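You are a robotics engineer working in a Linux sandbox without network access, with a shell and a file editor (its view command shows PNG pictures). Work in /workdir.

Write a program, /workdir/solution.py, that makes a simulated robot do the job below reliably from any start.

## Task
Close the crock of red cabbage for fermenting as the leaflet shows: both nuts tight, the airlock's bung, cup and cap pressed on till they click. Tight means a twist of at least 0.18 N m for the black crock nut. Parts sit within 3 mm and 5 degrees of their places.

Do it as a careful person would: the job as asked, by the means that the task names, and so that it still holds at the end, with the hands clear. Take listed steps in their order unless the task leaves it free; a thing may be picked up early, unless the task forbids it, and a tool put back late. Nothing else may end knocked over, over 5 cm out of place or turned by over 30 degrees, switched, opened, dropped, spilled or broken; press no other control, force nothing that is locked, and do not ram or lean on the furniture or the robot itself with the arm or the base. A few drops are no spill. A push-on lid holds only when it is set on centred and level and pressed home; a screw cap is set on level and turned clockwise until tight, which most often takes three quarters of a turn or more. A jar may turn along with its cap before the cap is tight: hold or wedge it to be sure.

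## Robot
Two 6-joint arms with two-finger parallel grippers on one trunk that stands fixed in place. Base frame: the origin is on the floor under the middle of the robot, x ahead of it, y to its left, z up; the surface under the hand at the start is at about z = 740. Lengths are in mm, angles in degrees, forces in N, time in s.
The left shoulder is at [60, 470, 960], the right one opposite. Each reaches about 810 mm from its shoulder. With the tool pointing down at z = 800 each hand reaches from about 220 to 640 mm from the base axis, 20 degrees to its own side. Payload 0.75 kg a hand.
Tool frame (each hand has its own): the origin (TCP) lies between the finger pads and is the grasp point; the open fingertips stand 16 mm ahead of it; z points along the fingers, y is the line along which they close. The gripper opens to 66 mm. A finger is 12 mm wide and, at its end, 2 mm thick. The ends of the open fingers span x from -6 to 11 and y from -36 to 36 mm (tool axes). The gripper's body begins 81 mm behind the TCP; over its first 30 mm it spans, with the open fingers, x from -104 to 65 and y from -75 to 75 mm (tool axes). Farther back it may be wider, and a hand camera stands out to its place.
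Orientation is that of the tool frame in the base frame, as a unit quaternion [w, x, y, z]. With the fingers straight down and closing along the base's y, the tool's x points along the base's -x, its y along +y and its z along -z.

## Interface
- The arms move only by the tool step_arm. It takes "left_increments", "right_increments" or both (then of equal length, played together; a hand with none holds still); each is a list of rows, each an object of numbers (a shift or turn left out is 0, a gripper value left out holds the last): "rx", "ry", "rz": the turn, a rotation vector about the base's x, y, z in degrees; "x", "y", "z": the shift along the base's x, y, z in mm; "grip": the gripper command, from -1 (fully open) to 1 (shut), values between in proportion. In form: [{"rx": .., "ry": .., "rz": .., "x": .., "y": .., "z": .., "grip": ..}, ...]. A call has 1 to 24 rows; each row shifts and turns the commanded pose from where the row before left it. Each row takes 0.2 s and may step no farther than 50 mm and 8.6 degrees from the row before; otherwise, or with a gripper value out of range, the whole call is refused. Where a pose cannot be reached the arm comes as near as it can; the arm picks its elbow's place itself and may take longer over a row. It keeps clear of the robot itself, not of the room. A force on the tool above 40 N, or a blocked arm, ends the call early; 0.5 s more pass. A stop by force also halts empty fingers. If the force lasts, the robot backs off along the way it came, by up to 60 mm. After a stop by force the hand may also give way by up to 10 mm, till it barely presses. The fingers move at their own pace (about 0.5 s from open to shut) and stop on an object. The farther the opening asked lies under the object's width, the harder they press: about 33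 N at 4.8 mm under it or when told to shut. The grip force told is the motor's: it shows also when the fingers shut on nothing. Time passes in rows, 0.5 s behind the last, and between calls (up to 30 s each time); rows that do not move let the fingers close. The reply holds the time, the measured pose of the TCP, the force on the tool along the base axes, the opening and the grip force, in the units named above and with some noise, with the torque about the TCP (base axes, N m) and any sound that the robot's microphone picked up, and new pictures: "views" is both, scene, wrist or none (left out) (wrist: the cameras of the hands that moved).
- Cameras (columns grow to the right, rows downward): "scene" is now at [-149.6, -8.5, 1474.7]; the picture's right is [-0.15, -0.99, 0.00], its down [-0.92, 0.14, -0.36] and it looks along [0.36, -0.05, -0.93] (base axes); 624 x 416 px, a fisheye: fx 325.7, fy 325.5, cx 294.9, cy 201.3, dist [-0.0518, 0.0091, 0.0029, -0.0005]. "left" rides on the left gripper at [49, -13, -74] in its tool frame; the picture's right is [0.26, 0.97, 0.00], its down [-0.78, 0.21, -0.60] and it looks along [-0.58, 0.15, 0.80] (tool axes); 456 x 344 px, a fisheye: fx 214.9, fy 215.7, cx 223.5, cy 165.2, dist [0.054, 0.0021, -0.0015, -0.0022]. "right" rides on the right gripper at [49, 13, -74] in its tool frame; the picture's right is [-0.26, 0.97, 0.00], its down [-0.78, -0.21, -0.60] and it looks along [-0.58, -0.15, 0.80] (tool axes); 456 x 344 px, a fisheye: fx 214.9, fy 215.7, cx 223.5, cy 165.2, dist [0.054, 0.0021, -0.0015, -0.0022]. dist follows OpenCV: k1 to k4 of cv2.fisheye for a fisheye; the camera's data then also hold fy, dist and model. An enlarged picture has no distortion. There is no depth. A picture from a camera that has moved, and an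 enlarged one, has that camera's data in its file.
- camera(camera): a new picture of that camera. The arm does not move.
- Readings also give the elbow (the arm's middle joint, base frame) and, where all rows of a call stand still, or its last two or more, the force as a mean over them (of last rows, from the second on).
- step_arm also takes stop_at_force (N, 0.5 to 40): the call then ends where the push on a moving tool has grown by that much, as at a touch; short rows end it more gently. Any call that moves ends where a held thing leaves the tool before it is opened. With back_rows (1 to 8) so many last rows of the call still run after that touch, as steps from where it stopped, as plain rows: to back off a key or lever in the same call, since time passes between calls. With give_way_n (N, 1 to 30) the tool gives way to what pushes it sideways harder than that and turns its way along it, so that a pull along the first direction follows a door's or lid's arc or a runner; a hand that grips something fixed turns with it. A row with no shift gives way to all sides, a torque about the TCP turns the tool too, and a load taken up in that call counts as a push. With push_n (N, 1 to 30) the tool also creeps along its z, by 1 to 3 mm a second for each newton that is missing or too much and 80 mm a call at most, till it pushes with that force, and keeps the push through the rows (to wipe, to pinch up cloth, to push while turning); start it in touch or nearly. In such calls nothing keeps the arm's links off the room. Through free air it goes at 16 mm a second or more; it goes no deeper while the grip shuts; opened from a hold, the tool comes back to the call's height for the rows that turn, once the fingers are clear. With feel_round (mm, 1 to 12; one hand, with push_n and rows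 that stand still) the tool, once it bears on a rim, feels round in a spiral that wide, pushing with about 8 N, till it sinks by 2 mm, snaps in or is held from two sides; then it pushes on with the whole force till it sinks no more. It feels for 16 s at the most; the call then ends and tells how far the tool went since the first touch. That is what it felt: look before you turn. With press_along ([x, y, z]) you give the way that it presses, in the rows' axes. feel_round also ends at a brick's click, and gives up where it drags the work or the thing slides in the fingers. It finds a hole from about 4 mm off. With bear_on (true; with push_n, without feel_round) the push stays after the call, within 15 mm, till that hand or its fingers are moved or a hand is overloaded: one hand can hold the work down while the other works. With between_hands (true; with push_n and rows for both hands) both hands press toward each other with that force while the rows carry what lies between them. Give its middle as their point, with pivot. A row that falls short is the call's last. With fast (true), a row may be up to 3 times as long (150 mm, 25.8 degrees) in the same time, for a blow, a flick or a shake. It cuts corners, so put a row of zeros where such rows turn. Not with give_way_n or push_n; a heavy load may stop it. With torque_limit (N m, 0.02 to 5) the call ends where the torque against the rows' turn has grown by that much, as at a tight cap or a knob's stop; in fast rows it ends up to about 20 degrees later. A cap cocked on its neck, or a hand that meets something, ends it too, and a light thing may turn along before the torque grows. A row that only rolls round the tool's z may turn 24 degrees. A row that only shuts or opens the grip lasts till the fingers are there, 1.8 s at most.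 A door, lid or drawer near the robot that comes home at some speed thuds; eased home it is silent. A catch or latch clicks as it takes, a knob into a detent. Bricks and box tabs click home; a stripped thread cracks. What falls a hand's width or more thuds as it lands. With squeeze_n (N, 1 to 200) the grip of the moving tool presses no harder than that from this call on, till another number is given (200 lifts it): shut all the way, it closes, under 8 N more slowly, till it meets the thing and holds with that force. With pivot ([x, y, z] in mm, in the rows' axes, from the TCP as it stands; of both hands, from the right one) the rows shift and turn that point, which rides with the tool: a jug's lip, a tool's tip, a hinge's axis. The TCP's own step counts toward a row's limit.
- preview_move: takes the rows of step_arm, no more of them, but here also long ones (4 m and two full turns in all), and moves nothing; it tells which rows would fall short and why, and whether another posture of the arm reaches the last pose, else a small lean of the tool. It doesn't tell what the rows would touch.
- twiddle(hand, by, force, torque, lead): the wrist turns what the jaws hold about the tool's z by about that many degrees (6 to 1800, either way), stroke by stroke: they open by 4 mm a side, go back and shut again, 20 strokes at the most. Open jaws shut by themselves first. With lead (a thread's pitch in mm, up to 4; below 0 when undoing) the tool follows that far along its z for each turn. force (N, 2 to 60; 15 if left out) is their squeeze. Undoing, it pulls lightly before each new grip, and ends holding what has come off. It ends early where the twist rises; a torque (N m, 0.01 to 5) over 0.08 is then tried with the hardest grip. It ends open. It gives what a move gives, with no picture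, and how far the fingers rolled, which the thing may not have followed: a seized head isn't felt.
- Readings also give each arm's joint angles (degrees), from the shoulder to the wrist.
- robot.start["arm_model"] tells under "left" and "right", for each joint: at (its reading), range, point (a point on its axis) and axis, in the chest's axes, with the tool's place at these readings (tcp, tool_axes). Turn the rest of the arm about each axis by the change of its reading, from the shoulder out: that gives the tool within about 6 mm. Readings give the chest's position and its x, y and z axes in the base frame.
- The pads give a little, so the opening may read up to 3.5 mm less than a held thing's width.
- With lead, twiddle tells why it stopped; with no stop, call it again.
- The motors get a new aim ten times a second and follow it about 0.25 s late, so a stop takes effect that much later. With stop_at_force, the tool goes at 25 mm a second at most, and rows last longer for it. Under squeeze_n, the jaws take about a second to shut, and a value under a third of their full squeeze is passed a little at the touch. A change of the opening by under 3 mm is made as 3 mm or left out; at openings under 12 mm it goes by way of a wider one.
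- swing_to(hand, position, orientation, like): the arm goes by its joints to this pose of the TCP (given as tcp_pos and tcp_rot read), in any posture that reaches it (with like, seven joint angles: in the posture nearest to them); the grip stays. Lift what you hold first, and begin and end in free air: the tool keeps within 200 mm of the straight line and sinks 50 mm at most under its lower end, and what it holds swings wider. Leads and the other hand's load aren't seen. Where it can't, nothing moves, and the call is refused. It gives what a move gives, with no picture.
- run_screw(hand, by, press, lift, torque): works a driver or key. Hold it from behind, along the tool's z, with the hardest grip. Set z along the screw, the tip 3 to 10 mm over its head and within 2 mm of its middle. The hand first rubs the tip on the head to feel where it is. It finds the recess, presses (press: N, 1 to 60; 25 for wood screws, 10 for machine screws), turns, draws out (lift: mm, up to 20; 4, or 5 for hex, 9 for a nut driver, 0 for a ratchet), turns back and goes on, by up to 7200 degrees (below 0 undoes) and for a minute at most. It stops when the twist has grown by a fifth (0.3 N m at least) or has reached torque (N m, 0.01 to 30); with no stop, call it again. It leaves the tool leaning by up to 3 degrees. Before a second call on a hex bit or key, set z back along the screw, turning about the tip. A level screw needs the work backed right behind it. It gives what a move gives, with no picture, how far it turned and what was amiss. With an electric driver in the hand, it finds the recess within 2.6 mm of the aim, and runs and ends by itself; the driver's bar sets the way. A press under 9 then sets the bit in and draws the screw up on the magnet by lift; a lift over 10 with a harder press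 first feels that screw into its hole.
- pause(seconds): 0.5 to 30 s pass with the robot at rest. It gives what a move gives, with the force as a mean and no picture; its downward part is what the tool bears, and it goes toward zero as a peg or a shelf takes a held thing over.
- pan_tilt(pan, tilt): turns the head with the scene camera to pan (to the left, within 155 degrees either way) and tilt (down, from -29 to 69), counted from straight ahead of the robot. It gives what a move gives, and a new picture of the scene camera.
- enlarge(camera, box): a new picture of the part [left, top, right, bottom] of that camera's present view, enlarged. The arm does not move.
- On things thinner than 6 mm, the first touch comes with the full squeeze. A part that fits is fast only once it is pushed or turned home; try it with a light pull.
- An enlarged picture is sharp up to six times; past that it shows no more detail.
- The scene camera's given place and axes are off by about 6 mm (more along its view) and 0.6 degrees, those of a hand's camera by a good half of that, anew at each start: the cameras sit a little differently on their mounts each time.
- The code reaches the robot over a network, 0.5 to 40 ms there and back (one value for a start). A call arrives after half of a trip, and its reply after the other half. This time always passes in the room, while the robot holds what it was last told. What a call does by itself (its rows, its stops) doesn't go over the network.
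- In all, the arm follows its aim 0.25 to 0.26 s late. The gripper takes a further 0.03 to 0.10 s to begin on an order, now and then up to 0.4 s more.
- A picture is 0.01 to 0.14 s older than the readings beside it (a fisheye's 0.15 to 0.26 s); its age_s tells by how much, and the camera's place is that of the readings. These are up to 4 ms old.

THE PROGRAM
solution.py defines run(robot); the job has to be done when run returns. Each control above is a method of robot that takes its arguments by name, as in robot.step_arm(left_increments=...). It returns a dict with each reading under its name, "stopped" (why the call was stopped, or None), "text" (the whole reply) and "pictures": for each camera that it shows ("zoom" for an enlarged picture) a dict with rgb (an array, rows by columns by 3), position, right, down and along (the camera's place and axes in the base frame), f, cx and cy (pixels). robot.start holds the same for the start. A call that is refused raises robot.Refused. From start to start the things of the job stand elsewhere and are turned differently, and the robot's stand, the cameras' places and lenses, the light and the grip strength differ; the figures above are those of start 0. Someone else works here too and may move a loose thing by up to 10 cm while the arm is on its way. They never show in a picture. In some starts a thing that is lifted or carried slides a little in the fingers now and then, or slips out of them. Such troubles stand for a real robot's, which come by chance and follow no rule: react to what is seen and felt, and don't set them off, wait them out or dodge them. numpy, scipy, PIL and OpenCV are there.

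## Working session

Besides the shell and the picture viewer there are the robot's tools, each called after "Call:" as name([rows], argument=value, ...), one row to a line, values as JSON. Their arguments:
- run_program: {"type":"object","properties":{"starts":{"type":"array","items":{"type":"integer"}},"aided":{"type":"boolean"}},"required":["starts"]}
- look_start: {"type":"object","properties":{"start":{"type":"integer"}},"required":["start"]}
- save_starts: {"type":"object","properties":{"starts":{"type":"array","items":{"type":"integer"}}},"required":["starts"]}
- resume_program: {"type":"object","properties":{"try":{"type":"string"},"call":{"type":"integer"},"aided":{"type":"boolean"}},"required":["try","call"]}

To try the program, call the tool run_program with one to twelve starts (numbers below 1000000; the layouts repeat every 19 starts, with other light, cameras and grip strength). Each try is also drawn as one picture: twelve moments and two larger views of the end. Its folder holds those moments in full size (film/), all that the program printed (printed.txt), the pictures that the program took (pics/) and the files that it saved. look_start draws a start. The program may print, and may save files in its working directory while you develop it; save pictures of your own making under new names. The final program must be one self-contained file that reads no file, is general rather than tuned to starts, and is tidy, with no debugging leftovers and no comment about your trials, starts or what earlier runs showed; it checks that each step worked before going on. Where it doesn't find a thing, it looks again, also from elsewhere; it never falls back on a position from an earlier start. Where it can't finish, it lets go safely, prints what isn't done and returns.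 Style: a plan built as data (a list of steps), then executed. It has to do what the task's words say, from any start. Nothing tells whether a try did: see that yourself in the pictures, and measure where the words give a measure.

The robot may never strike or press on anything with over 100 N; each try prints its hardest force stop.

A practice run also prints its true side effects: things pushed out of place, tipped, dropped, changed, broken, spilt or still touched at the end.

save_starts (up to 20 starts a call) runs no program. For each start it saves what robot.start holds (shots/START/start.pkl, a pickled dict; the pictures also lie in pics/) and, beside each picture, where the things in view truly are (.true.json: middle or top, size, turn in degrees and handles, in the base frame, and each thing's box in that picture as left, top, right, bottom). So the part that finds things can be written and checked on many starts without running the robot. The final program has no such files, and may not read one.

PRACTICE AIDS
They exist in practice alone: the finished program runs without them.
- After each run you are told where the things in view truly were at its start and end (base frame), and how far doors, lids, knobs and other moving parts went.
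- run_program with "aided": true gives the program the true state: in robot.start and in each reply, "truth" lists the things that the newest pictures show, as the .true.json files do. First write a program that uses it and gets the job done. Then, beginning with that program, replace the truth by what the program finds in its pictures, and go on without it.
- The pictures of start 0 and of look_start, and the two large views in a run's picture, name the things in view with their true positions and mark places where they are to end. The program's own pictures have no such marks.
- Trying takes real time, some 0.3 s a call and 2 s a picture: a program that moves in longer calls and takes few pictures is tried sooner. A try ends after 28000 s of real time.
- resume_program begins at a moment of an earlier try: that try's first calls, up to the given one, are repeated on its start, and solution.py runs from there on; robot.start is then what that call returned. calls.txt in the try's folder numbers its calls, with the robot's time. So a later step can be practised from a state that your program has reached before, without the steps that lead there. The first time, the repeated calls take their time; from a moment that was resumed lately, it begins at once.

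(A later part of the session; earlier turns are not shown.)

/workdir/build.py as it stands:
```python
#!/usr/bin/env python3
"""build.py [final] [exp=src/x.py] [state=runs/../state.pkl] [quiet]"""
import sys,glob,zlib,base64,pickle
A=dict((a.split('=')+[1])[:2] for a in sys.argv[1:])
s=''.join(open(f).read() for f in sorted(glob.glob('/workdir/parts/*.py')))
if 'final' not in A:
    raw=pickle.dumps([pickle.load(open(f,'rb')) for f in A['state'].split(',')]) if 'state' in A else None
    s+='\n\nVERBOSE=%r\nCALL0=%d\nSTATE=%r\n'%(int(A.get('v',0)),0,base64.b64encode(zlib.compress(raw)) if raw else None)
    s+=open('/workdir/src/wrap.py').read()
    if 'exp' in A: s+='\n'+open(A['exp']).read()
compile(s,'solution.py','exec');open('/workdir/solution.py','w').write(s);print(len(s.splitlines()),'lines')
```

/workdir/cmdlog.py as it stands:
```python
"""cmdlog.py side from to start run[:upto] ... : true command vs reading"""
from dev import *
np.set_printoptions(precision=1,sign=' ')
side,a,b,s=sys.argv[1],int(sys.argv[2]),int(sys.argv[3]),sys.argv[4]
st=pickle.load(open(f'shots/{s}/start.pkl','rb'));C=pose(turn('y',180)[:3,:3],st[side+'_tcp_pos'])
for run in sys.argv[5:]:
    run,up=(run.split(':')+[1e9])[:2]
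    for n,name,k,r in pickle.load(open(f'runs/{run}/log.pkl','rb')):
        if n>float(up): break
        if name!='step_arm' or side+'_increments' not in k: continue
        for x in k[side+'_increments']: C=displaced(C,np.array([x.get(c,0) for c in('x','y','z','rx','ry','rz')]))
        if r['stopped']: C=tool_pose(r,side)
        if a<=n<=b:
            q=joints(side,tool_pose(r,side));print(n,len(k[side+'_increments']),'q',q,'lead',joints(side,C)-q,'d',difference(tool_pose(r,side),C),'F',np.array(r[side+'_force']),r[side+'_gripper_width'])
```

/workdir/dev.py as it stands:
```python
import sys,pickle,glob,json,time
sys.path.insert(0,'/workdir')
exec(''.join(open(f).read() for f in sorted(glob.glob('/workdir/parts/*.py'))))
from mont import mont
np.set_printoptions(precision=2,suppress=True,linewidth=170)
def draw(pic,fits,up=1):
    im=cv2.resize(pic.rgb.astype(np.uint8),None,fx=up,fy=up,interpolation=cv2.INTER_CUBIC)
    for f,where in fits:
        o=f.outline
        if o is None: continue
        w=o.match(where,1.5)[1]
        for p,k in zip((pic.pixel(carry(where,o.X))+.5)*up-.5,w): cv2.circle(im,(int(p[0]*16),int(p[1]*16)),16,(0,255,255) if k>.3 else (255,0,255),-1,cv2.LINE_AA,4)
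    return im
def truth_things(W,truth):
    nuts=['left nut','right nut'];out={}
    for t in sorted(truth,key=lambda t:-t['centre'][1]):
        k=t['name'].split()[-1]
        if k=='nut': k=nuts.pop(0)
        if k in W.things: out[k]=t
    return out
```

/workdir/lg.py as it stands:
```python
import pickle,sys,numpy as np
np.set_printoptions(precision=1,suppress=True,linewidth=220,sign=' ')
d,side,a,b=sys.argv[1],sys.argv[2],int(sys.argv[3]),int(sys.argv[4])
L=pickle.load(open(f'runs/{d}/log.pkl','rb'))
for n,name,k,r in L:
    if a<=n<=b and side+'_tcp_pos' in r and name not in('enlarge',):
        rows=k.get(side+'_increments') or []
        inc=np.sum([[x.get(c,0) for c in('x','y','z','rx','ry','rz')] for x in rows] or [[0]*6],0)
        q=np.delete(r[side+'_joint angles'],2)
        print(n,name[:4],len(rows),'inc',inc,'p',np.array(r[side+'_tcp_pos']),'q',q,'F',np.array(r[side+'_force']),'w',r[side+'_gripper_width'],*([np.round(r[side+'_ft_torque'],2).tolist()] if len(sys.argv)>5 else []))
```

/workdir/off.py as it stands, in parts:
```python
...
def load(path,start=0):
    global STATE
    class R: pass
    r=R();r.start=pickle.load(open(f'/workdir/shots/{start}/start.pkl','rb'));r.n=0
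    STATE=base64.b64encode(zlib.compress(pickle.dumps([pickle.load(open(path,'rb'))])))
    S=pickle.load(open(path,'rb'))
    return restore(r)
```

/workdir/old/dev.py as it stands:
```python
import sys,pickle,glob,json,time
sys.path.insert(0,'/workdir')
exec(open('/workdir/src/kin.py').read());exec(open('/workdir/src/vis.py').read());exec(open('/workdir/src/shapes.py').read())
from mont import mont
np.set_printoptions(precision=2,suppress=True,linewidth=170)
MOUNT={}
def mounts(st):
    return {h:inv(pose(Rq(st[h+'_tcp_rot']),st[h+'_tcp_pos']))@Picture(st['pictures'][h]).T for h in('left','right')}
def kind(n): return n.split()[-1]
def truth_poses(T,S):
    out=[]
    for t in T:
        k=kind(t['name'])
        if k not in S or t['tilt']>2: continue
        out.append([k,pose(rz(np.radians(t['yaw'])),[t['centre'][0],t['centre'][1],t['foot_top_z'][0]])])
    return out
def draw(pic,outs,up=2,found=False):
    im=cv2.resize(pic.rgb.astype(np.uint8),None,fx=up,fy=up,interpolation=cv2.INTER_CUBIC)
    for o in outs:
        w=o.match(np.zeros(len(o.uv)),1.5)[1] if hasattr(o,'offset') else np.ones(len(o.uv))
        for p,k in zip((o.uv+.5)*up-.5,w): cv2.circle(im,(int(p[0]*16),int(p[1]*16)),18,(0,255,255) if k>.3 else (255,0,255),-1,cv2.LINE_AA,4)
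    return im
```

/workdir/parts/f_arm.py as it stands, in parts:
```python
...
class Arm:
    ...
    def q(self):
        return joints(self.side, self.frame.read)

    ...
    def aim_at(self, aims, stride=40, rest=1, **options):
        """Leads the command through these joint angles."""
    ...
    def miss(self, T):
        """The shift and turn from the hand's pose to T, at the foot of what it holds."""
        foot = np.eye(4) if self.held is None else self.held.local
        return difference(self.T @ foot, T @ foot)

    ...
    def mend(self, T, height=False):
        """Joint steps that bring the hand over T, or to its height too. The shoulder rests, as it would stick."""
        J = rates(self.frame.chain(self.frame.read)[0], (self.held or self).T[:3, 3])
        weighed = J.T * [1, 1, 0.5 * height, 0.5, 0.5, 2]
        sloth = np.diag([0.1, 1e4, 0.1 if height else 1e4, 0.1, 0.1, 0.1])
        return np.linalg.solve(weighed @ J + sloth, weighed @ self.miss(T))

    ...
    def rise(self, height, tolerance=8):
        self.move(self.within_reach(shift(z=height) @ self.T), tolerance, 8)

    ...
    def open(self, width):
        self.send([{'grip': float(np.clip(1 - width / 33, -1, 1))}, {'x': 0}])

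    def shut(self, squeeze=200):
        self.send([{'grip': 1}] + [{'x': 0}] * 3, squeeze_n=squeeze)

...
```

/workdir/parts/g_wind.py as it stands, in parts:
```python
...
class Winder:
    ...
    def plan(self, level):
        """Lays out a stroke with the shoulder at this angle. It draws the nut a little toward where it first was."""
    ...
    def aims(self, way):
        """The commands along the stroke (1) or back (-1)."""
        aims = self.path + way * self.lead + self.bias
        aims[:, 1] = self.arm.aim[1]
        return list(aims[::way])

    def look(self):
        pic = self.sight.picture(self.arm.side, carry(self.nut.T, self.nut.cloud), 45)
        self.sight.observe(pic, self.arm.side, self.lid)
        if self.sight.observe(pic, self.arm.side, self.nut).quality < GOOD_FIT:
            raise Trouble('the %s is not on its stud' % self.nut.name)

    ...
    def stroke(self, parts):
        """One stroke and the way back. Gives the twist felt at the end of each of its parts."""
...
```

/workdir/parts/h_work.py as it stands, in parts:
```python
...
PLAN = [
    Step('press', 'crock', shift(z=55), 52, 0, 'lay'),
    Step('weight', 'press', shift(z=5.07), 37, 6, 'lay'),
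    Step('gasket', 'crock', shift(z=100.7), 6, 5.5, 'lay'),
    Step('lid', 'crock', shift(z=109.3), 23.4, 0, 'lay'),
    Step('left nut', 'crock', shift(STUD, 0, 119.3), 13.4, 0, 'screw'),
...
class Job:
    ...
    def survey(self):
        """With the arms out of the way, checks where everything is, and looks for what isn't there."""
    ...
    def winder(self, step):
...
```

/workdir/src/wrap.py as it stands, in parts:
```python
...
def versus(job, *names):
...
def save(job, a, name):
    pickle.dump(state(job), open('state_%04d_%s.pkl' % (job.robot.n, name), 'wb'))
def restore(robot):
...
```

```bash
cd /workdir && grep -E "stroke|winder" runs/026_start3/printed.txt | head -22 | cut -c1-170; ls runs/026_start3/*.pkl; tail -1 runs/026_start3/calls.txt
```

```text
winder left 0 75
  stroke 457 gap 5.8 drift [ 0.07 -0.17] miss [ 0.08 -0.5   0.68] [-0.39  0.36 -0.27] [0.01] 28.9 [39.  65.1] [1.27 0.24]
  stroke 464 gap 5.4 drift [-0.21 -0.22] miss [-0.05 -0.25  0.62] [0.73 0.71 0.73] [0.07] 28.9 [39.1 65.2] [1.39 0.3 ]
  stroke 476 gap 4.9 drift [-0.84 -0.03] miss [-1.28  0.3  -1.12] [-1.74  0.52 -2.86] [0.03] 28.9 [39.1 64.4] [1.39 0.82]
  stroke 488 gap 4.5 drift [ 0.93 -0.1 ] miss [-0.28 -0.77 -0.13] [ 0.72  0.8  -0.77] [0.05] 28.9 [39.1 64.8] [1.39 0.56]
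  stroke 496 gap 4.0 drift [0.06 0.01] miss [0.52 0.55 0.68] [-0.03 -0.63  0.43] [0.05] 28.9 [39.1 65. ] [1.44 0.71]
  stroke 504 gap 3.5 drift [-0.04  0.02] miss [0.22 0.06 0.09] [ 0.69 -0.25  0.19] [0.08] 28.9 [39.1 65. ] [1.39 0.56]
  stroke 511 gap 3.1 drift [-0.09  0.31] miss [-0.38  0.12  0.03] [ 0.55  0.36 -0.23] [0.04] 28.9 [39.  65.2] [1.26 0.67]
  stroke 518 gap 2.6 drift [0.18 0.3 ] miss [ 0.07  0.51 -0.68] [ 0.45 -0.81 -0.54] [0.03] 28.5 [38.9 65.2] [1.19 0.74]
  stroke 525 gap 2.2 drift [-0.06  0.67] miss [-0.1  -0.19 -1.76] [ 0.04  0.14 -1.68] [0.08] 28.5 [38.9 65. ] [1.16 0.54]
  stroke 532 gap 1.6 drift [-0.17  1.49] miss [ 0.33  0.52 -1.42] [-0.33 -0.92 -0.42] [0.05] 28.5 [38.9 65.3] [1.16 0.85]
  stroke 541 gap 1.0 drift [-1.07  2.12] miss [ 0.62 -0.17  0.92] [-0.87 -1.55  1.51] [0.07] 28.5 [38.9 65.7] [1.17 1.02]
winder right 21 36.421599439179474
  stroke 642 gap 6.4 drift [-0.03  0.25] miss [-1.15 -0.31 -0.56] [-1.51 -0.3  -4.89] [-0.06] 28.5 [46.3 54.1] [0.92 0.31]
  stroke 652 gap 6.1 drift [-0.41  0.53] miss [ 0.49  0.55 -0.8 ] [-0.78  0.44 -1.33] [-0.01] 28.9 [46.7 54. ] [1.26 0.18]
  stroke 662 gap 6.0 drift [0.71 0.62] miss [0.03 0.9  1.42] [1.41 0.51 0.44] [-0.01] 28.9 [47.  53.4] [1.6  0.46]
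  stroke 670 gap 5.8 drift [0.48 0.46] miss [ 0.2   0.31 -0.22] [ 0.41  0.64 -2.25] [0.04] 28.5 [47.  52.8] [1.63 0.43]
  stroke 677 gap 5.4 drift [0.54 0.21] miss [ 0.53  0.63 -0.07] [ 2.32  0.44 -0.59] [0.06] 29.2 [46.9 53.3] [1.52 0.44]
  stroke 683 gap 5.2 drift [-0.54 -0.18] miss [0.02 0.55 0.87] [2.23 1.08 0.21] [0.06] 28.5 [47.1 53. ] [1.69 0.09]
  stroke 691 gap 4.9 drift [-0.01 -0.25] miss [0.33 0.43 0.11] [ 2.34  0.74 -0.92] [0.1] 28.9 [46.9 53. ] [1.54 0.46]
  stroke 700 gap 4.8 drift [-1.25 -0.71] miss [ 0.2   0.75 -0.34] [ 1.98  1.28 -0.51] [0.12] 28.9 [46.9 53.1] [ 1.54 -0.  ]
  stroke 707 gap 4.6 drift [-1.96 -0.98] miss [ 0.48 -0.22 -0.35] [2.67 1.36 0.78] [0.06] 28.5 [47.  53.3] [ 1.55 -0.05]
runs/026_start3/log.pkl
runs/026_start3/state_0370_carry_out.pkl
runs/026_start3/state_0418_screw.pkl
runs/026_start3/state_0545_carry_out.pkl
runs/026_start3/state_0599_screw.pkl
runs/026_start3/state_0861_end.pkl
861 1076.2 s enlarge
```

```bash
cd /workdir && cat > src/x4.py <<'EOF'
def tr(job):
    for t in job.robot.last_truth:
        if t['name'].split()[-1] in ('nut','crock','lid'): print('      ',t['name'][-5:],t['centre'],t['yaw'],t['tilt'],t['foot_top_z'],end='')
    print()
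def experiment(robot):
    job=restore(robot)
    for step in (PLAN[4],PLAN[5],PLAN[4]):
        w=job.winder(step);hits=0
        for i in range(16):
            tw=w.stroke(6);job.robot.camera(camera='scene');tr(job)
            hits+=max(tw)>.3
            if hits>=2: break
        w.arm.rise(50)
    job.survey();versus(job,'left nut','right nut','lid','crock');save(job,0,'end')
EOF
python3 build.py exp=src/x4.py state=runs/026_start3/state_0861_end.pkl v=0
```

```text
1601 lines
```

Call:
resume_program(try="026_start3", call=861, aided=true)

```text
start 3: the program ran to its end; ended at 1360 s after 228 calls; force stops 0; side effects: none; picture: runs/027_start3/film.png
truly, at the start (base frame, mm): red cabbage crock middle [475.0, 70.0, 806.0], turned -90.0 degrees; cabbage press middle [298.0, 314.0, 761.0], turned -91.0 degrees; crock weight middle [321.0, 197.0, 752.0], turned -70.0 degrees; crock gasket middle [502.0, 302.0, 744.0], turned 51.0 degrees; crock lid middle [513.0, -156.0, 754.0], turned 2.0 degrees; airlock float middle [362.0, -68.0, 759.0], turned 119.0 degrees; black crock nut middle [286.0, 86.0, 749.0], turned -68.0 degrees; black crock nut middle [357.0, 27.0, 749.0], turned -15.0 degrees; airlock bung middle [345.0, 99.0, 752.0], turned -121.0 degrees; airlock cup middle [282.0, -151.0, 760.0], turned 141.0 degrees; airlock cap middle [316.0, -211.0, 750.0], turned -20.0 degrees; airlock holder middle [297.0, -58.0, 750.0], turned -82.0 degrees; fermenting crock leaflet middle [677.0, 80.0, 943.0], turned -90.0 degrees
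truly, at the end (base frame, mm): red cabbage crock middle [472.0, 79.0, 806.0], turned -82.0 degrees; crock gasket middle [472.0, 79.0, 844.0], turned 2.0 degrees; crock lid middle [471.0, 79.0, 863.0], turned 98.0 degrees; airlock float middle [362.0, -68.0, 759.0], turned 119.0 degrees; black crock nut middle [485.0, -16.0, 868.0], turned -124.0 degrees; black crock nut middle [460.0, 173.0, 868.0], turned -136.0 degrees; airlock bung middle [345.0, 99.0, 752.0], turned -121.0 degrees; airlock cup middle [282.0, -151.0, 760.0], turned 141.0 degrees; airlock cap middle [316.0, -211.0, 750.0], turned -20.0 degrees; fermenting crock leaflet middle [685.0, 88.0, 943.0], turned -87.0 degrees; airlock holder middle [297.0, -58.0, 750.0], turned -82.0 degrees
truly, parts that move: light switch rocker turns from -7 (shut) to 7 (open) degrees: 7 at the start, 7 to 7 on the way, 7 at the end
0.0, 863.0] 91.0 0 [849.0, 877.0]       k nut [476.0, -26.0, 868.0] -34.0 0 [859.0, 877.0]       k nut [474.0, 164.0, 868.0] -143.0 0 [859.0, 877.0]
  stroke 1017 gap 0.1 drift [-1.34  0.13] miss [-0.74  1.1   1.  ] [0.15 0.51 0.93] [0.11, 0.11, 0.1, 0.13, 0.16, 0.04] 28.5 [46.1 55.5] [1.45 0.55]
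       crock [475.0, 69.0, 806.0] -89.0 0 [740.0, 873.0]       k lid [474.0, 70.0, 863.0] 91.0 0 [849.0, 877.0]       k nut [476.0, -26.0, 868.0] -95.0 0 [859.0, 877.0]       k nut [474.0, 164.0, 868.0] -142.0 0 [859.0, 877.0]
  stroke 1029 gap -0.0 drift [-0.54  0.44] miss [-0.08 -0.01  1.94] [ 0.99  0.7  -0.07] [0.11, 0.12, 0.08, 0.25, 0.26, 0.09] 28.9 [46.1 55. ] [1.46 0.49]
       crock [474.0, 69.0, 806.0] -90.0 0 [740.0, 873.0]       k lid [473.0, 69.0, 863.0] 90.0 0 [849.0, 877.0]       k nut [475.0, -26.0, 868.0] -132.0 0 [859.0, 877.0]       k nut [474.0, 164.0, 868.0] -143.0 0 [859.0, 877.0]
  stroke 1045 gap -0.1 drift [-1.88  0.59] miss [-0.45  1.39 -0.27] [-1.49 -0.28 -4.34] [0.17, 0.35, 0.2, 0.24, 0.35, -0.08] 28.5 [46.1 54.4] [1.45 0.77]
       crock [473.0, 69.0, 806.0] -91.0 0 [740.0, 873.0]       k lid [472.0, 70.0, 863.0] 89.0 0 [849.0, 877.0]       k nut [471.0, -26.0, 868.0] -133.0 0 [859.0, 877.0]       k nut [475.0, 164.0, 868.0] -144.0 0 [859.0, 877.0]
  stroke 1058 gap -0.3 drift [-4.74  0.16] miss [-0.2  -0.14 -0.18] [-0.08  0.42 -3.07] [0.15, 0.31, 0.23, 0.11, 0.27, 0.17] 28.9 [46.  54.4] [1.41 0.15]
       crock [473.0, 69.0, 806.0] -91.0 0 [740.0, 873.0]       k lid [472.0, 69.0, 863.0] 89.0 0 [849.0, 877.0]       k nut [471.0, -26.0, 868.0] -133.0 0 [859.0, 877.0]       k nut [475.0, 164.0, 868.0] -144.0 0 [859.0, 877.0]
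winder left 0 75
   [1089 step_arm] stopped in row 4 (left hand): the held thing left the tool; the commanded pose is now the measured one
Traceback (most recent call last):
  File "solution.py", line 1584, in run
    try: (experiment if 'experiment' in globals() else _run)(spy)
         ~~~~~~~~~~~~~~~~~~~~~~~~~~~~~~~~~~~~~~~~~~~~~~~~~~~^^^^^
  File "solution.py", line 1597, in experiment
    tw=w.stroke(6);job.robot.camera(camera='scene');tr(job)
  File "solution.py", line 1255, in stroke
    arm.aim_at(list(aims), rest=0)
    ~~~~~~~~~~^^^^^^^^^^^^^^^^^^^^
  File "solution.py", line 942, in aim_at
    raise Trouble('the %s arm was stopped: %s' % (self.side, stopped))
<run_path>.Trouble: the left arm was stopped: stopped in row 4 (left hand): the held thing left the tool; the commanded pose is now the measured one
```

```bash
cd /workdir && cut -c1-260 runs/027_start3/printed.txt | sed 's/miss.*\] \[\(.*\), /Mz [\1, /' | head -70
```

```text
winder left 0 75
  stroke 883 gap 0.5 drift [ 1.39 -0.15] Mz [0.06, 0.05, 0.03, 0.05, 0.05, 0.04] 28.5 [38.5 65.8] [ 1.38 -0.16]
       crock [475.0, 68.0, 806.0] -89.0 0 [740.0, 873.0]       k lid [474.0, 69.0, 863.0] 91.0 0 [849.0, 877.0]       k nut [476.0, -27.0, 869.0] 175.0 0 [860.0, 878.0]       k nut [473.0, 163.0, 869.0] -65.0 0 [860.0, 878.0]
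  stroke 896 gap 0.1 drift [ 0.75 -0.49] Mz [0.09, 0.08, 0.07, 0.02, 0.06, 0.04] 28.5 [38.4 66.1] [1.29 0.13]
       crock [474.0, 68.0, 806.0] -89.0 0 [740.0, 873.0]       k lid [474.0, 69.0, 863.0] 91.0 0 [849.0, 877.0]       k nut [476.0, -27.0, 869.0] 175.0 0 [860.0, 878.0]       k nut [472.0, 163.0, 868.0] 145.0 0 [859.0, 877.0]
  stroke 913 gap -0.3 drift [ 0.11 -0.41] Mz [0.05, 0.05, 0.05, 0.05, 0.08, 0.05] 28.5 [38.8 65.6] [ 1.61 -0.15]
       crock [474.0, 69.0, 806.0] -88.0 0 [740.0, 873.0]       k lid [474.0, 70.0, 863.0] 92.0 0 [849.0, 877.0]       k nut [477.0, -26.0, 869.0] 175.0 0 [860.0, 878.0]       k nut [471.0, 164.0, 868.0] -5.0 0 [859.0, 877.0]
  stroke 930 gap -0.7 drift [0.4  0.54] Mz [0.09, 0.14, 0.09, 0.1, 0.32, 0.22] 28.9 [38.6 65.3] [1.49 0.53]
       crock [475.0, 69.0, 806.0] -89.0 0 [740.0, 873.0]       k lid [474.0, 70.0, 863.0] 91.0 0 [849.0, 878.0]       k nut [477.0, -26.0, 869.0] 175.0 0 [860.0, 878.0]       k nut [473.0, 164.0, 868.0] -137.0 0 [859.0, 877.0]
  stroke 945 gap -1.2 drift [0.97 0.92] Mz [0.29, 0.31, 0.38, 0.16, 0.24, 0.2] 29.2 [38.5 65.9] [1.38 0.24]
       crock [475.0, 69.0, 806.0] -89.0 0 [740.0, 873.0]       k lid [474.0, 70.0, 863.0] 91.0 0 [849.0, 878.0]       k nut [477.0, -26.0, 869.0] 175.0 0 [860.0, 878.0]       k nut [473.0, 164.0, 868.0] -142.0 0 [859.0, 877.0]
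winder right 21 36.421599439179474
  stroke 977 gap 1.0 drift [0.02 0.53] Mz [0.01, 0.1, 0.04, 0.09, 0.11, 0.14] 28.9 [45.8 55.7] [1.18 0.13]
       crock [475.0, 69.0, 806.0] -89.0 0 [740.0, 873.0]       k lid [474.0, 70.0, 863.0] 91.0 0 [849.0, 878.0]       k nut [477.0, -26.0, 868.0] 106.0 0 [859.0, 877.0]       k nut [473.0, 164.0, 868.0] -142.0 0 [859.0, 877.0]
  stroke 989 gap 0.7 drift [-0.3   0.81] Mz [0.03, 0.1, 0.11, 0.13, 0.1, 0.15] 28.9 [45.8 55.7] [1.21 0.21]
       crock [475.0, 69.0, 806.0] -89.0 0 [740.0, 873.0]       k lid [474.0, 70.0, 863.0] 91.0 0 [849.0, 877.0]       k nut [476.0, -26.0, 868.0] 34.0 0 [859.0, 877.0]       k nut [474.0, 164.0, 868.0] -143.0 0 [859.0, 877.0]
  stroke 1001 gap 0.5 drift [-1.2   0.85] Mz [0.12, 0.12, 0.07, 0.1, 0.08, 0.15] 28.5 [45.7 56.1] [1.09 0.31]
       crock [475.0, 69.0, 806.0] -89.0 0 [740.0, 873.0]       k lid [474.0, 70.0, 863.0] 91.0 0 [849.0, 877.0]       k nut [476.0, -26.0, 868.0] -34.0 0 [859.0, 877.0]       k nut [474.0, 164.0, 868.0] -143.0 0 [859.0, 877.0]
  stroke 1017 gap 0.1 drift [-1.34  0.13] Mz [0.11, 0.11, 0.1, 0.13, 0.16, 0.04] 28.5 [46.1 55.5] [1.45 0.55]
       crock [475.0, 69.0, 806.0] -89.0 0 [740.0, 873.0]       k lid [474.0, 70.0, 863.0] 91.0 0 [849.0, 877.0]       k nut [476.0, -26.0, 868.0] -95.0 0 [859.0, 877.0]       k nut [474.0, 164.0, 868.0] -142.0 0 [859.0, 877.0]
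  stroke 1029 gap -0.0 drift [-0.54  0.44] Mz [0.11, 0.12, 0.08, 0.25, 0.26, 0.09] 28.9 [46.1 55. ] [1.46 0.49]
       crock [474.0, 69.0, 806.0] -90.0 0 [740.0, 873.0]       k lid [473.0, 69.0, 863.0] 90.0 0 [849.0, 877.0]       k nut [475.0, -26.0, 868.0] -132.0 0 [859.0, 877.0]       k nut [474.0, 164.0, 868.0] -143.0 0 [859.0, 877.0]
  stroke 1045 gap -0.1 drift [-1.88  0.59] Mz [0.17, 0.35, 0.2, 0.24, 0.35, -0.08] 28.5 [46.1 54.4] [1.45 0.77]
       crock [473.0, 69.0, 806.0] -91.0 0 [740.0, 873.0]       k lid [472.0, 70.0, 863.0] 89.0 0 [849.0, 877.0]       k nut [471.0, -26.0, 868.0] -133.0 0 [859.0, 877.0]       k nut [475.0, 164.0, 868.0] -144.0 0 [859.0, 877.0]
  stroke 1058 gap -0.3 drift [-4.74  0.16] Mz [0.15, 0.31, 0.23, 0.11, 0.27, 0.17] 28.9 [46.  54.4] [1.41 0.15]
       crock [473.0, 69.0, 806.0] -91.0 0 [740.0, 873.0]       k lid [472.0, 69.0, 863.0] 89.0 0 [849.0, 877.0]       k nut [471.0, -26.0, 868.0] -133.0 0 [859.0, 877.0]       k nut [475.0, 164.0, 868.0] -144.0 0 [859.0, 877.0]
winder left 0 75
   [1089 step_arm] stopped in row 4 (left hand): the held thing left the tool; the commanded pose is now the measured one
Traceback (most recent call last):
  File "solution.py", line 1584, in run
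    try: (experiment if 'experiment' in globals() else _run)(spy)
         ~~~~~~~~~~~~~~~~~~~~~~~~~~~~~~~~~~~~~~~~~~~~~~~~~~~^^^^^
  File "solution.py", line 1597, in experiment
    tw=w.stroke(6);job.robot.camera(camera='scene');tr(job)
  File "solution.py", line 1255, in stroke
    arm.aim_at(list(aims), rest=0)
    ~~~~~~~~~~^^^^^^^^^^^^^^^^^^^^
  File "solution.py", line 942, in aim_at
    raise Trouble('the %s arm was stopped: %s' % (self.side, stopped))
<run_path>.Trouble: the left arm was stopped: stopped in row 4 (left hand): the held thing left the tool; the commanded pose is now the measured one
```

```bash
cd /workdir && python3 lg.py 027_start3 left 1076 1090 t | cut -c1-200; cat > src/x4.py <<'EOF'
def tr(job,nut):
    job.robot.camera(camera='scene');T=job.robot.last_truth
    t=min([t for t in T if 'nut' in t['name']],key=lambda t:norm(nut.centre-t['centre']))
    c=[t for t in T if t['name'].endswith('crock')][0]
    return t['yaw']-c['yaw'],c['yaw'],t['centre']
def fine(job,w,first,n):
    arm=w.arm;w.look();w.plan(arm.q[1])
    for _ in range(5):
        if norm(arm.miss(w.poses[0])[:3] * [1, 1, 0.4]) < 0.9: break
        arm.aim_at([arm.aim + 0.6 * arm.mend(w.poses[0], True)], rest=0)
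    w.bias += arm.aim - w.aims(-1)[-1]
    arm.shut(200);A=np.array(w.aims(1));k=0
    if first: arm.aim_at(list(A[:first+1]),rest=0)
    for s in np.arange(first,12.01,4*12/(2*w.half))[:n]:
        arm.aim_at([np.array([np.interp(s,range(13),c) for c in A.T])],rest=0)
        M=arm.reply[arm.side+'_ft_torque'];print('%.0f'%(s*w.half/6),M,'q6 %.1f'%(arm.aim-arm.q)[5],arm.width,tr(job,w.nut))
        k+=M[2]>.3
        if k>6: break
    arm.open(w.GAP);print('open',tr(job,w.nut));arm.rise(50)
def experiment(robot):
    job=restore(robot)
    w=job.winder(PLAN[4])
    for i in range(3): w.stroke(1)
    print(tr(job,w.nut));fine(job,w,6,20)
    w=job.winder(PLAN[5])
    for i in range(4): w.stroke(1)
    print(tr(job,w.nut));fine(job,w,0,20)
    job.survey();versus(job,'left nut','right nut','lid','crock');save(job,0,'end')
EOF
python3 build.py exp=src/x4.py state=runs/026_start3/state_0861_end.pkl v=0
```

```text
1076 step 1 inc [-0.4  0.2 -4.8  0.   0.1 -0.1] p [ 479.6  167.9  884.9] q [37.2 38.4 66.  -3.8 77.6 75.8] F [ 2.5 -1.4  3.7] w 42.1 [0.18, 0.15, 0.0]
1077 step 1 inc [ 0.3  0.7 -1.   0.1 -0.  -0.2] p [ 479.7  168.6  882.8] q [37.2 38.5 66.  -4.  77.6 75.6] F [-2.   1.1  2.3] w 42.1 [0.03, 0.16, 0.04]
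1078 step 2 inc [ 0.6 -0.5  5.4 -0.4 -0.5  0. ] p [ 480.   167.9  881.9] q [37.2 38.6 66.1 -3.9 77.2 75.6] F [ 4.8 -4.   2.3] w 42.1 [0.24, 0.16, 0.02]
1080 step 1 inc [-0.   0.9  0.8 -0.2  0.4  0. ] p [ 478.9  167.9  881.2] q [37.1 38.6 66.3 -3.5 77.2 75.3] F [ 5.8 -4.2  1.3] w 42.1 [0.05, -0.07, -0.01]
1081 step 1 inc [ 0.6  0.9  1.4 -0.1  0.2 -0. ] p [ 479.6  169.4  881.2] q [37.  38.6 66.3 -3.5 77.3 75.2] F [ 0.5 -1.1 -0.2] w 42.1 [-0.11, -0.25, 0.03]
1082 step 1 inc [ 0.1 -0.   1.4 -0.2  0.2 -0. ] p [ 478.3  170.9  881.2] q [36.7 38.6 66.3 -3.1 77.9 74.8] F [-6.2  3.7 -2.6] w 42.1 [-0.1, -0.26, -0.02]
1083 step 1 inc [ 0.9 -0.9  1.4 -0.2 -0.2  0.1] p [ 480.5  169.7  885.8] q [36.7 38.6 65.3 -3.1 78.5 74.8] F [-8.5  5.5 -1.3] w 42.1 [-0.12, -0.24, 0.03]
1084 step 1 inc [-0.4 -0.2 -1.4 -0.1  0.   0.1] p [ 480.8  170.2  885.8] q [36.6 38.6 65.3 -3.  78.5 74.7] F [-0.4 -0.4  2. ] w 42.1 [0.23, 0.17, -0.01]
1085 step 4 inc [ 0  0  0  0  0  0] p [ 480.9  169.8  885.7] q [36.6 38.6 65.3 -2.9 78.4 74.7] F [-0.5 -1.   3.2] w 28.9 [0.24, 0.17, -0.01]
1086 step 5 inc [  0.3  -2.1   0.2   1.    0.6 -25.4] p [ 483.6  169.2  885. ] q [36.7 38.6 65.5 -3.5 77.5 51.6] F [-0.5 -0.3  0.4] w 28.9 [0.09, 0.07, 0.39]
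1087 step 4 inc [ -0.3  -1.   -0.    0.6   1.3 -24.9] p [ 484.6  167.5  885. ] q [36.7 38.6 65.5 -3.4 76.9 25.3] F [11.8 -8.3  4.4] w 26.9 [-0.02, 0.21, 0.03]
1088 step 4 inc [ -0.7  -0.9  -0.    0.6   1.3 -24.9] p [ 480.7  161.8  885.4] q [37.4 38.6 65.5 -3.2 76.9  0.3] F [-0.3 -1.  -3.2] w 17.2 [-0.18, -0.36, -0.09]
1089 step 4 inc [ -1.   -0.6  -0.    0.7   1.3 -25. ] p [ 476.3  156.4  886. ] q [ 37.9  38.6  65.3  -2.4  77.2 -21.1] F [-2.4  1.6 -1.5] w 0.0 [0.06, -0.02, -0.01]
1615 lines
```

Call:
resume_program(try="026_start3", call=861, aided=true)

```text
start 3: the program ran to its end; ended at 1274 s after 187 calls; force stops 0; side effects: none; picture: runs/028_start3/film.png
truly, at the start (base frame, mm): red cabbage crock middle [475.0, 70.0, 806.0], turned -90.0 degrees; cabbage press middle [298.0, 314.0, 761.0], turned -91.0 degrees; crock weight middle [321.0, 197.0, 752.0], turned -70.0 degrees; crock gasket middle [502.0, 302.0, 744.0], turned 51.0 degrees; crock lid middle [513.0, -156.0, 754.0], turned 2.0 degrees; airlock float middle [362.0, -68.0, 759.0], turned 119.0 degrees; black crock nut middle [286.0, 86.0, 749.0], turned -68.0 degrees; black crock nut middle [357.0, 27.0, 749.0], turned -15.0 degrees; airlock bung middle [345.0, 99.0, 752.0], turned -121.0 degrees; airlock cup middle [282.0, -151.0, 760.0], turned 141.0 degrees; airlock cap middle [316.0, -211.0, 750.0], turned -20.0 degrees; airlock holder middle [297.0, -58.0, 750.0], turned -82.0 degrees; fermenting crock leaflet middle [677.0, 80.0, 943.0], turned -90.0 degrees
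truly, at the end (base frame, mm): red cabbage crock middle [472.0, 68.0, 806.0], turned -91.0 degrees; crock gasket middle [472.0, 69.0, 844.0], turned -7.0 degrees; crock lid middle [471.0, 69.0, 863.0], turned 89.0 degrees; airlock float middle [362.0, -68.0, 759.0], turned 119.0 degrees; black crock nut middle [470.0, -27.0, 868.0], turned -133.0 degrees; black crock nut middle [474.0, 163.0, 868.0], turned -150.0 degrees; airlock bung middle [345.0, 99.0, 752.0], turned -121.0 degrees; airlock cup middle [282.0, -151.0, 760.0], turned 141.0 degrees; airlock cap middle [316.0, -211.0, 750.0], turned -20.0 degrees
truly, parts that move: light switch rocker turns from -7 (shut) to 7 (open) degrees: 7 at the start, 7 to 7 on the way, 7 at the end
68.0])
open (-59.0, -89.0, [473.0, 163.0, 868.0])
winder right 21 36.421599439179474
  stroke 965 gap 1.0 drift [-1.8   0.26] miss [ 0.72 -0.17  0.04] [-0.59 -0.01 -0.2 ] [-0.05] 28.9 [46.3 54.8] [ 1.37 -0.02]
  stroke 975 gap 0.8 drift [-1.59  0.48] miss [-1.3   0.54 -0.78] [-0.53 -0.01 -1.07] [0.03] 28.9 [46.6 53.9] [1.68 0.09]
  stroke 985 gap 0.6 drift [-0.18  0.43] miss [-0.22  0.75 -0.77] [-0.5   0.18 -1.54] [0.01] 28.5 [46.6 53.6] [1.73 0.28]
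  stroke 994 gap 0.4 drift [0.01 0.64] miss [-0.56  0.38 -0.06] [ 1.31 -0.67 -2.05] [0.21] 28.5 [46.5 53.7] [1.63 0.29]
(-4.0, -89.0, [477.0, -27.0, 868.0])
0 [-0.05, 0.43, 0.08] q6 0.2 28.9 (-4.0, -89.0, [477.0, -27.0, 868.0])
4 [0.17, -0.08, 0.15] q6 0.9 28.9 (-7.0, -89.0, [477.0, -27.0, 868.0])
8 [0.21, -0.14, 0.1] q6 0.8 28.9 (-10.0, -89.0, [476.0, -27.0, 868.0])
12 [-0.09, 0.24, 0.2] q6 0.8 28.9 (-14.0, -89.0, [476.0, -27.0, 868.0])
16 [0.12, -0.14, 0.04] q6 0.6 28.5 (-17.0, -89.0, [476.0, -27.0, 868.0])
20 [0.21, -0.02, 0.15] q6 0.6 28.5 (-21.0, -89.0, [476.0, -27.0, 868.0])
24 [0.16, -0.1, 0.09] q6 1.1 28.5 (-22.0, -89.0, [476.0, -27.0, 868.0])
28 [-0.08, -0.05, 0.17] q6 1.2 28.5 (-24.0, -89.0, [476.0, -27.0, 868.0])
32 [0.27, -0.08, 0.2] q6 1.1 28.1 (-28.0, -89.0, [476.0, -27.0, 868.0])
36 [-0.17, 0.12, 0.21] q6 1.2 28.1 (-31.0, -89.0, [476.0, -27.0, 868.0])
40 [-0.28, 0.22, 0.23] q6 1.6 28.1 (-35.0, -89.0, [476.0, -27.0, 868.0])
44 [-0.17, 0.14, 0.26] q6 1.4 28.1 (-38.0, -89.0, [476.0, -27.0, 868.0])
48 [-0.01, 0.03, 0.26] q6 1.3 28.1 (-42.0, -89.0, [476.0, -27.0, 868.0])
52 [-0.1, 0.25, 0.43] q6 1.7 28.1 (-42.0, -89.0, [476.0, -27.0, 868.0])
56 [0.32, -0.03, 0.58] q6 2.0 28.5 (-42.0, -90.0, [474.0, -27.0, 868.0])
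60 [-0.04, 0.22, 0.36] q6 1.6 28.9 (-42.0, -90.0, [473.0, -27.0, 868.0])
64 [0.21, -0.01, 0.4] q6 1.4 28.9 (-42.0, -91.0, [470.0, -26.0, 868.0])
68 [-0.19, 0.21, 0.25] q6 1.4 28.9 (-42.0, -91.0, [470.0, -26.0, 868.0])
72 [-0.19, 0.23, 0.0] q6 0.8 28.1 (-42.0, -91.0, [470.0, -27.0, 868.0])
open (-42.0, -91.0, [470.0, -27.0, 868.0])
>> 1044 survey 
   vs truth: crock [11, 4, 1] t0/0; gasket [12, 2, 3] t1/0; lid [11, 3, 0] t0/0; float [6, 1, 0] t0/0; nut [13, 3, 1] t0/0; nut [8, 4, 0] t1/0; bung [4, 2, 0] t0/0; cup [6, 1, -1] t81/85; cap [5, 0, 1] t0/0
   vs truth: crock [11, 4, 1] t0/0 @[472.0, 68.0, 806.0] [740.0, 873.0]; lid [11, 3, 0] t0/0 @[471.0, 69.0, 863.0] [849.0, 877.0]; nut [13, 3, 1] t0/0 @[470.0, -27.0, 868.0] [859.0, 877.0]; nut [8, 4, 0] t1/0 @[474.0, 163.0, 868.0] [859.0, 877.0]
```

```bash
cd /workdir && cut -c1-160 runs/028_start3/printed.txt | grep -v stroke | head -70
```

```text
winder left 0 75
(83.0, -89.0, [473.0, 163.0, 868.0])
75 [-0.38, -0.16, 0.04] q6 0.5 28.1 (8.0, -89.0, [473.0, 163.0, 868.0])
79 [-0.4, -0.07, 0.03] q6 0.6 28.1 (4.0, -89.0, [473.0, 163.0, 868.0])
83 [-0.27, 0.32, 0.08] q6 0.7 28.1 (1.0, -89.0, [473.0, 163.0, 868.0])
87 [-0.35, -0.28, 0.07] q6 0.8 28.1 (-3.0, -89.0, [473.0, 163.0, 868.0])
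91 [-0.37, -0.28, 0.09] q6 0.5 28.1 (-8.0, -89.0, [473.0, 163.0, 868.0])
95 [-0.26, 0.37, 0.12] q6 0.9 28.1 (-11.0, -89.0, [473.0, 163.0, 868.0])
99 [-0.34, -0.08, 0.09] q6 0.7 28.1 (-16.0, -89.0, [473.0, 163.0, 868.0])
103 [-0.35, -0.1, 0.13] q6 0.6 28.1 (-20.0, -89.0, [473.0, 163.0, 868.0])
107 [-0.34, -0.11, 0.15] q6 1.1 28.1 (-23.0, -89.0, [473.0, 163.0, 868.0])
111 [-0.36, -0.17, 0.15] q6 1.1 28.1 (-27.0, -89.0, [473.0, 163.0, 868.0])
115 [-0.34, -0.22, 0.2] q6 1.0 28.1 (-31.0, -89.0, [473.0, 163.0, 868.0])
119 [-0.28, 0.1, 0.25] q6 1.2 28.1 (-35.0, -89.0, [473.0, 163.0, 868.0])
123 [-0.4, -0.01, 0.29] q6 1.2 28.1 (-39.0, -89.0, [473.0, 163.0, 868.0])
127 [-0.19, -0.14, 0.33] q6 1.7 28.1 (-42.0, -89.0, [473.0, 163.0, 868.0])
131 [-0.39, -0.04, 0.38] q6 1.6 28.1 (-46.0, -89.0, [473.0, 163.0, 868.0])
135 [-0.26, -0.03, 0.44] q6 1.8 28.1 (-50.0, -89.0, [473.0, 163.0, 868.0])
139 [-0.34, -0.1, 0.41] q6 2.2 28.1 (-53.0, -89.0, [473.0, 163.0, 868.0])
143 [-0.27, -0.06, 0.51] q6 2.2 28.1 (-56.0, -89.0, [473.0, 163.0, 868.0])
147 [-0.3, -0.08, 0.55] q6 2.3 28.1 (-59.0, -89.0, [473.0, 163.0, 868.0])
open (-59.0, -89.0, [473.0, 163.0, 868.0])
winder right 21 36.421599439179474
(-4.0, -89.0, [477.0, -27.0, 868.0])
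0 [-0.05, 0.43, 0.08] q6 0.2 28.9 (-4.0, -89.0, [477.0, -27.0, 868.0])
4 [0.17, -0.08, 0.15] q6 0.9 28.9 (-7.0, -89.0, [477.0, -27.0, 868.0])
8 [0.21, -0.14, 0.1] q6 0.8 28.9 (-10.0, -89.0, [476.0, -27.0, 868.0])
12 [-0.09, 0.24, 0.2] q6 0.8 28.9 (-14.0, -89.0, [476.0, -27.0, 868.0])
16 [0.12, -0.14, 0.04] q6 0.6 28.5 (-17.0, -89.0, [476.0, -27.0, 868.0])
20 [0.21, -0.02, 0.15] q6 0.6 28.5 (-21.0, -89.0, [476.0, -27.0, 868.0])
24 [0.16, -0.1, 0.09] q6 1.1 28.5 (-22.0, -89.0, [476.0, -27.0, 868.0])
28 [-0.08, -0.05, 0.17] q6 1.2 28.5 (-24.0, -89.0, [476.0, -27.0, 868.0])
32 [0.27, -0.08, 0.2] q6 1.1 28.1 (-28.0, -89.0, [476.0, -27.0, 868.0])
36 [-0.17, 0.12, 0.21] q6 1.2 28.1 (-31.0, -89.0, [476.0, -27.0, 868.0])
40 [-0.28, 0.22, 0.23] q6 1.6 28.1 (-35.0, -89.0, [476.0, -27.0, 868.0])
44 [-0.17, 0.14, 0.26] q6 1.4 28.1 (-38.0, -89.0, [476.0, -27.0, 868.0])
48 [-0.01, 0.03, 0.26] q6 1.3 28.1 (-42.0, -89.0, [476.0, -27.0, 868.0])
52 [-0.1, 0.25, 0.43] q6 1.7 28.1 (-42.0, -89.0, [476.0, -27.0, 868.0])
56 [0.32, -0.03, 0.58] q6 2.0 28.5 (-42.0, -90.0, [474.0, -27.0, 868.0])
60 [-0.04, 0.22, 0.36] q6 1.6 28.9 (-42.0, -90.0, [473.0, -27.0, 868.0])
64 [0.21, -0.01, 0.4] q6 1.4 28.9 (-42.0, -91.0, [470.0, -26.0, 868.0])
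68 [-0.19, 0.21, 0.25] q6 1.4 28.9 (-42.0, -91.0, [470.0, -26.0, 868.0])
72 [-0.19, 0.23, 0.0] q6 0.8 28.1 (-42.0, -91.0, [470.0, -27.0, 868.0])
open (-42.0, -91.0, [470.0, -27.0, 868.0])
>> 1044 survey 
   vs truth: crock [11, 4, 1] t0/0; gasket [12, 2, 3] t1/0; lid [11, 3, 0] t0/0; float [6, 1, 0] t0/0; nut [13, 3, 1] t0/0; nut [8, 4, 0] t1/0; bung [4, 2, 0] t
   vs truth: crock [11, 4, 1] t0/0 @[472.0, 68.0, 806.0] [740.0, 873.0]; lid [11, 3, 0] t0/0 @[471.0, 69.0, 863.0] [849.0, 877.0]; nut [13, 3, 1] t0/0 @[470.0, 
```

```bash
cd /workdir && cat > moved.py <<'EOF'
"""moved.py RUN name : when a thing's true place changed"""
import pickle,sys
last=None
for n,name,k,r in pickle.load(open(f'runs/{sys.argv[1]}/log.pkl','rb')):
    for t in r.get('truth') or []:
        if t['name'].endswith(sys.argv[2]):
            v=(t['centre'],t['yaw'],t['tilt'])
            if v!=last: print(pn if last else '',n,v)
            last=v;pn=n
EOF
python3 moved.py 019_start3 leaflet; python3 moved.py 019_start7 leaflet; grep ">>" runs/019_start3/printed.txt | tr '\n' ' ' | cut -c1-1500
```

```text
 1 ([677.0, 80.0, 943.0], -90.0, 0)
307 308 ([685.0, 88.0, 943.0], -87.0, 0)
 29 ([746.0, 16.0, 943.0], -92.0, 0)
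>> 3 survey  >> 24 calibrate left >> 38 calibrate right >> 50 carry_out press >> 50 survey  >> 51 pick left press >> 69 bring left press crock press >> 72 survey  >> 75 pick left press >> 94 bring left press crock press >> 98 check left press crock >> 103 check left press crock >> 112 check left press crock >> 121 lay left press crock press >> 144 check left press crock >> 148 let_go left press crock >> 153 carry_out weight >> 153 survey  >> 156 pick left weight >> 176 bring left weight press weight >> 180 check left weight press >> 185 check left weight press >> 199 check left weight press >> 204 lay left weight press weight >> 216 check left weight press >> 220 let_go left weight press >> 225 carry_out gasket >> 225 survey  >> 229 pick left gasket >> 245 bring left gasket crock gasket >> 247 check left gasket crock >> 252 check left gasket crock >> 257 check left gasket crock >> 263 lay left gasket crock gasket >> 267 check left gasket crock >> 271 let_go left gasket crock >> 277 carry_out lid >> 277 survey  >> 280 pick right lid >> 307 bring right lid crock lid >> 309 check right lid crock >> 317 check right lid crock >> 332 check right lid crock >> 343 lay right lid crock lid >> 357 check right lid crock >> 361 let_go right lid crock >> 366 survey  
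```

```bash
cd /workdir && python3 cmdlog.py right 305 310 3 019_start3 | cut -c1-200; ls runs/019_start3/film | head -20; python3 - <<'EOF'
import pickle,numpy as np
for n,name,k,r in pickle.load(open('/workdir/runs/019_start3/log.pkl','rb')):
    if n in(307,308,309) and name=='step_arm': print(n,r['right_tcp_pos'],r['right_tcp_rot'],np.cumsum([[x.get(c,0) for c in 'xyz'] for x in k['right_increments']],0)[::4].round().tolist())
    if n==309: print([t for t in r.get('truth',[]) if 'lid' in t['name']])
EOF
```

```text
305 4 q [ 50.   51.8  77.4 -59.6  57.1 112.8] lead [ 0.1  0.4 -0.5 -0.4  0.5  1.1] d [ 0.8  0.8  0.1  0.2 -0.8 -0.7] F [-3.5 -3.8  2.1] 45.2
306 8 q [ 50.   47.4  78.1 -57.   59.2 108.4] lead [ 0.2 -2.4  0.  -0.5  0.7  1. ] d [ 3.1  4.  24.3  1.8 -2.2 -0.6] F [ 5.1  5.8 -7.2] 45.2
308 24 q [ 50.   37.3  62.2 -27.   63.7  51.4] lead [ 0.5 -0.6  0.4 -0.7 -0.9  1. ] d [-1.1  4.2  5.5  0.9 -1.2  0.1] F [ -9.4 -12.1  -2.4] 45.2
309 20 q [ 50.   45.8  52.2  12.5  42.4 -17.9] lead [ 0.4 -1.5  3.  -0.6 -2.9  0.5] d [-3.   0.   1.7  0.8 -1.1 -0.5] F [ 2.4  3.   3.3] 45.2
00_0s.png
01_22s.png
02_43s.png
03_72s.png
04_101s.png
05_125s.png
06_155s.png
07_181s.png
08_231s.png
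09_286s.png
10_339s.png
11_398s.png
308 [499.1, -73.6, 941.1] [0.262, -0.06, 0.963, -0.031] [[0.0, 1.0, 2.0], [-1.0, -0.0, 56.0], [-1.0, -1.0, 113.0], [-3.0, -2.0, 167.0], [-4.0, 10.0, 141.0], [-12.0, 44.0, 124.0]]
309 [475.4, 71.2, 933.9] [0.297, -0.48, 0.804, 0.186] [[-3.0, 13.0, -2.0], [-13.0, 67.0, -3.0], [-20.0, 111.0, 7.0], [-23.0, 137.0, 18.0], [-25.0, 141.0, 3.0]]
[{'name': 'crock lid', 'centre': [478.0, 75.0, 926.0], 'size': [220.0, 156.0, 28.0], 'yaw': 90.0, 'tilt': 3, 'foot_top_z': [908.0, 944.0]}]
```

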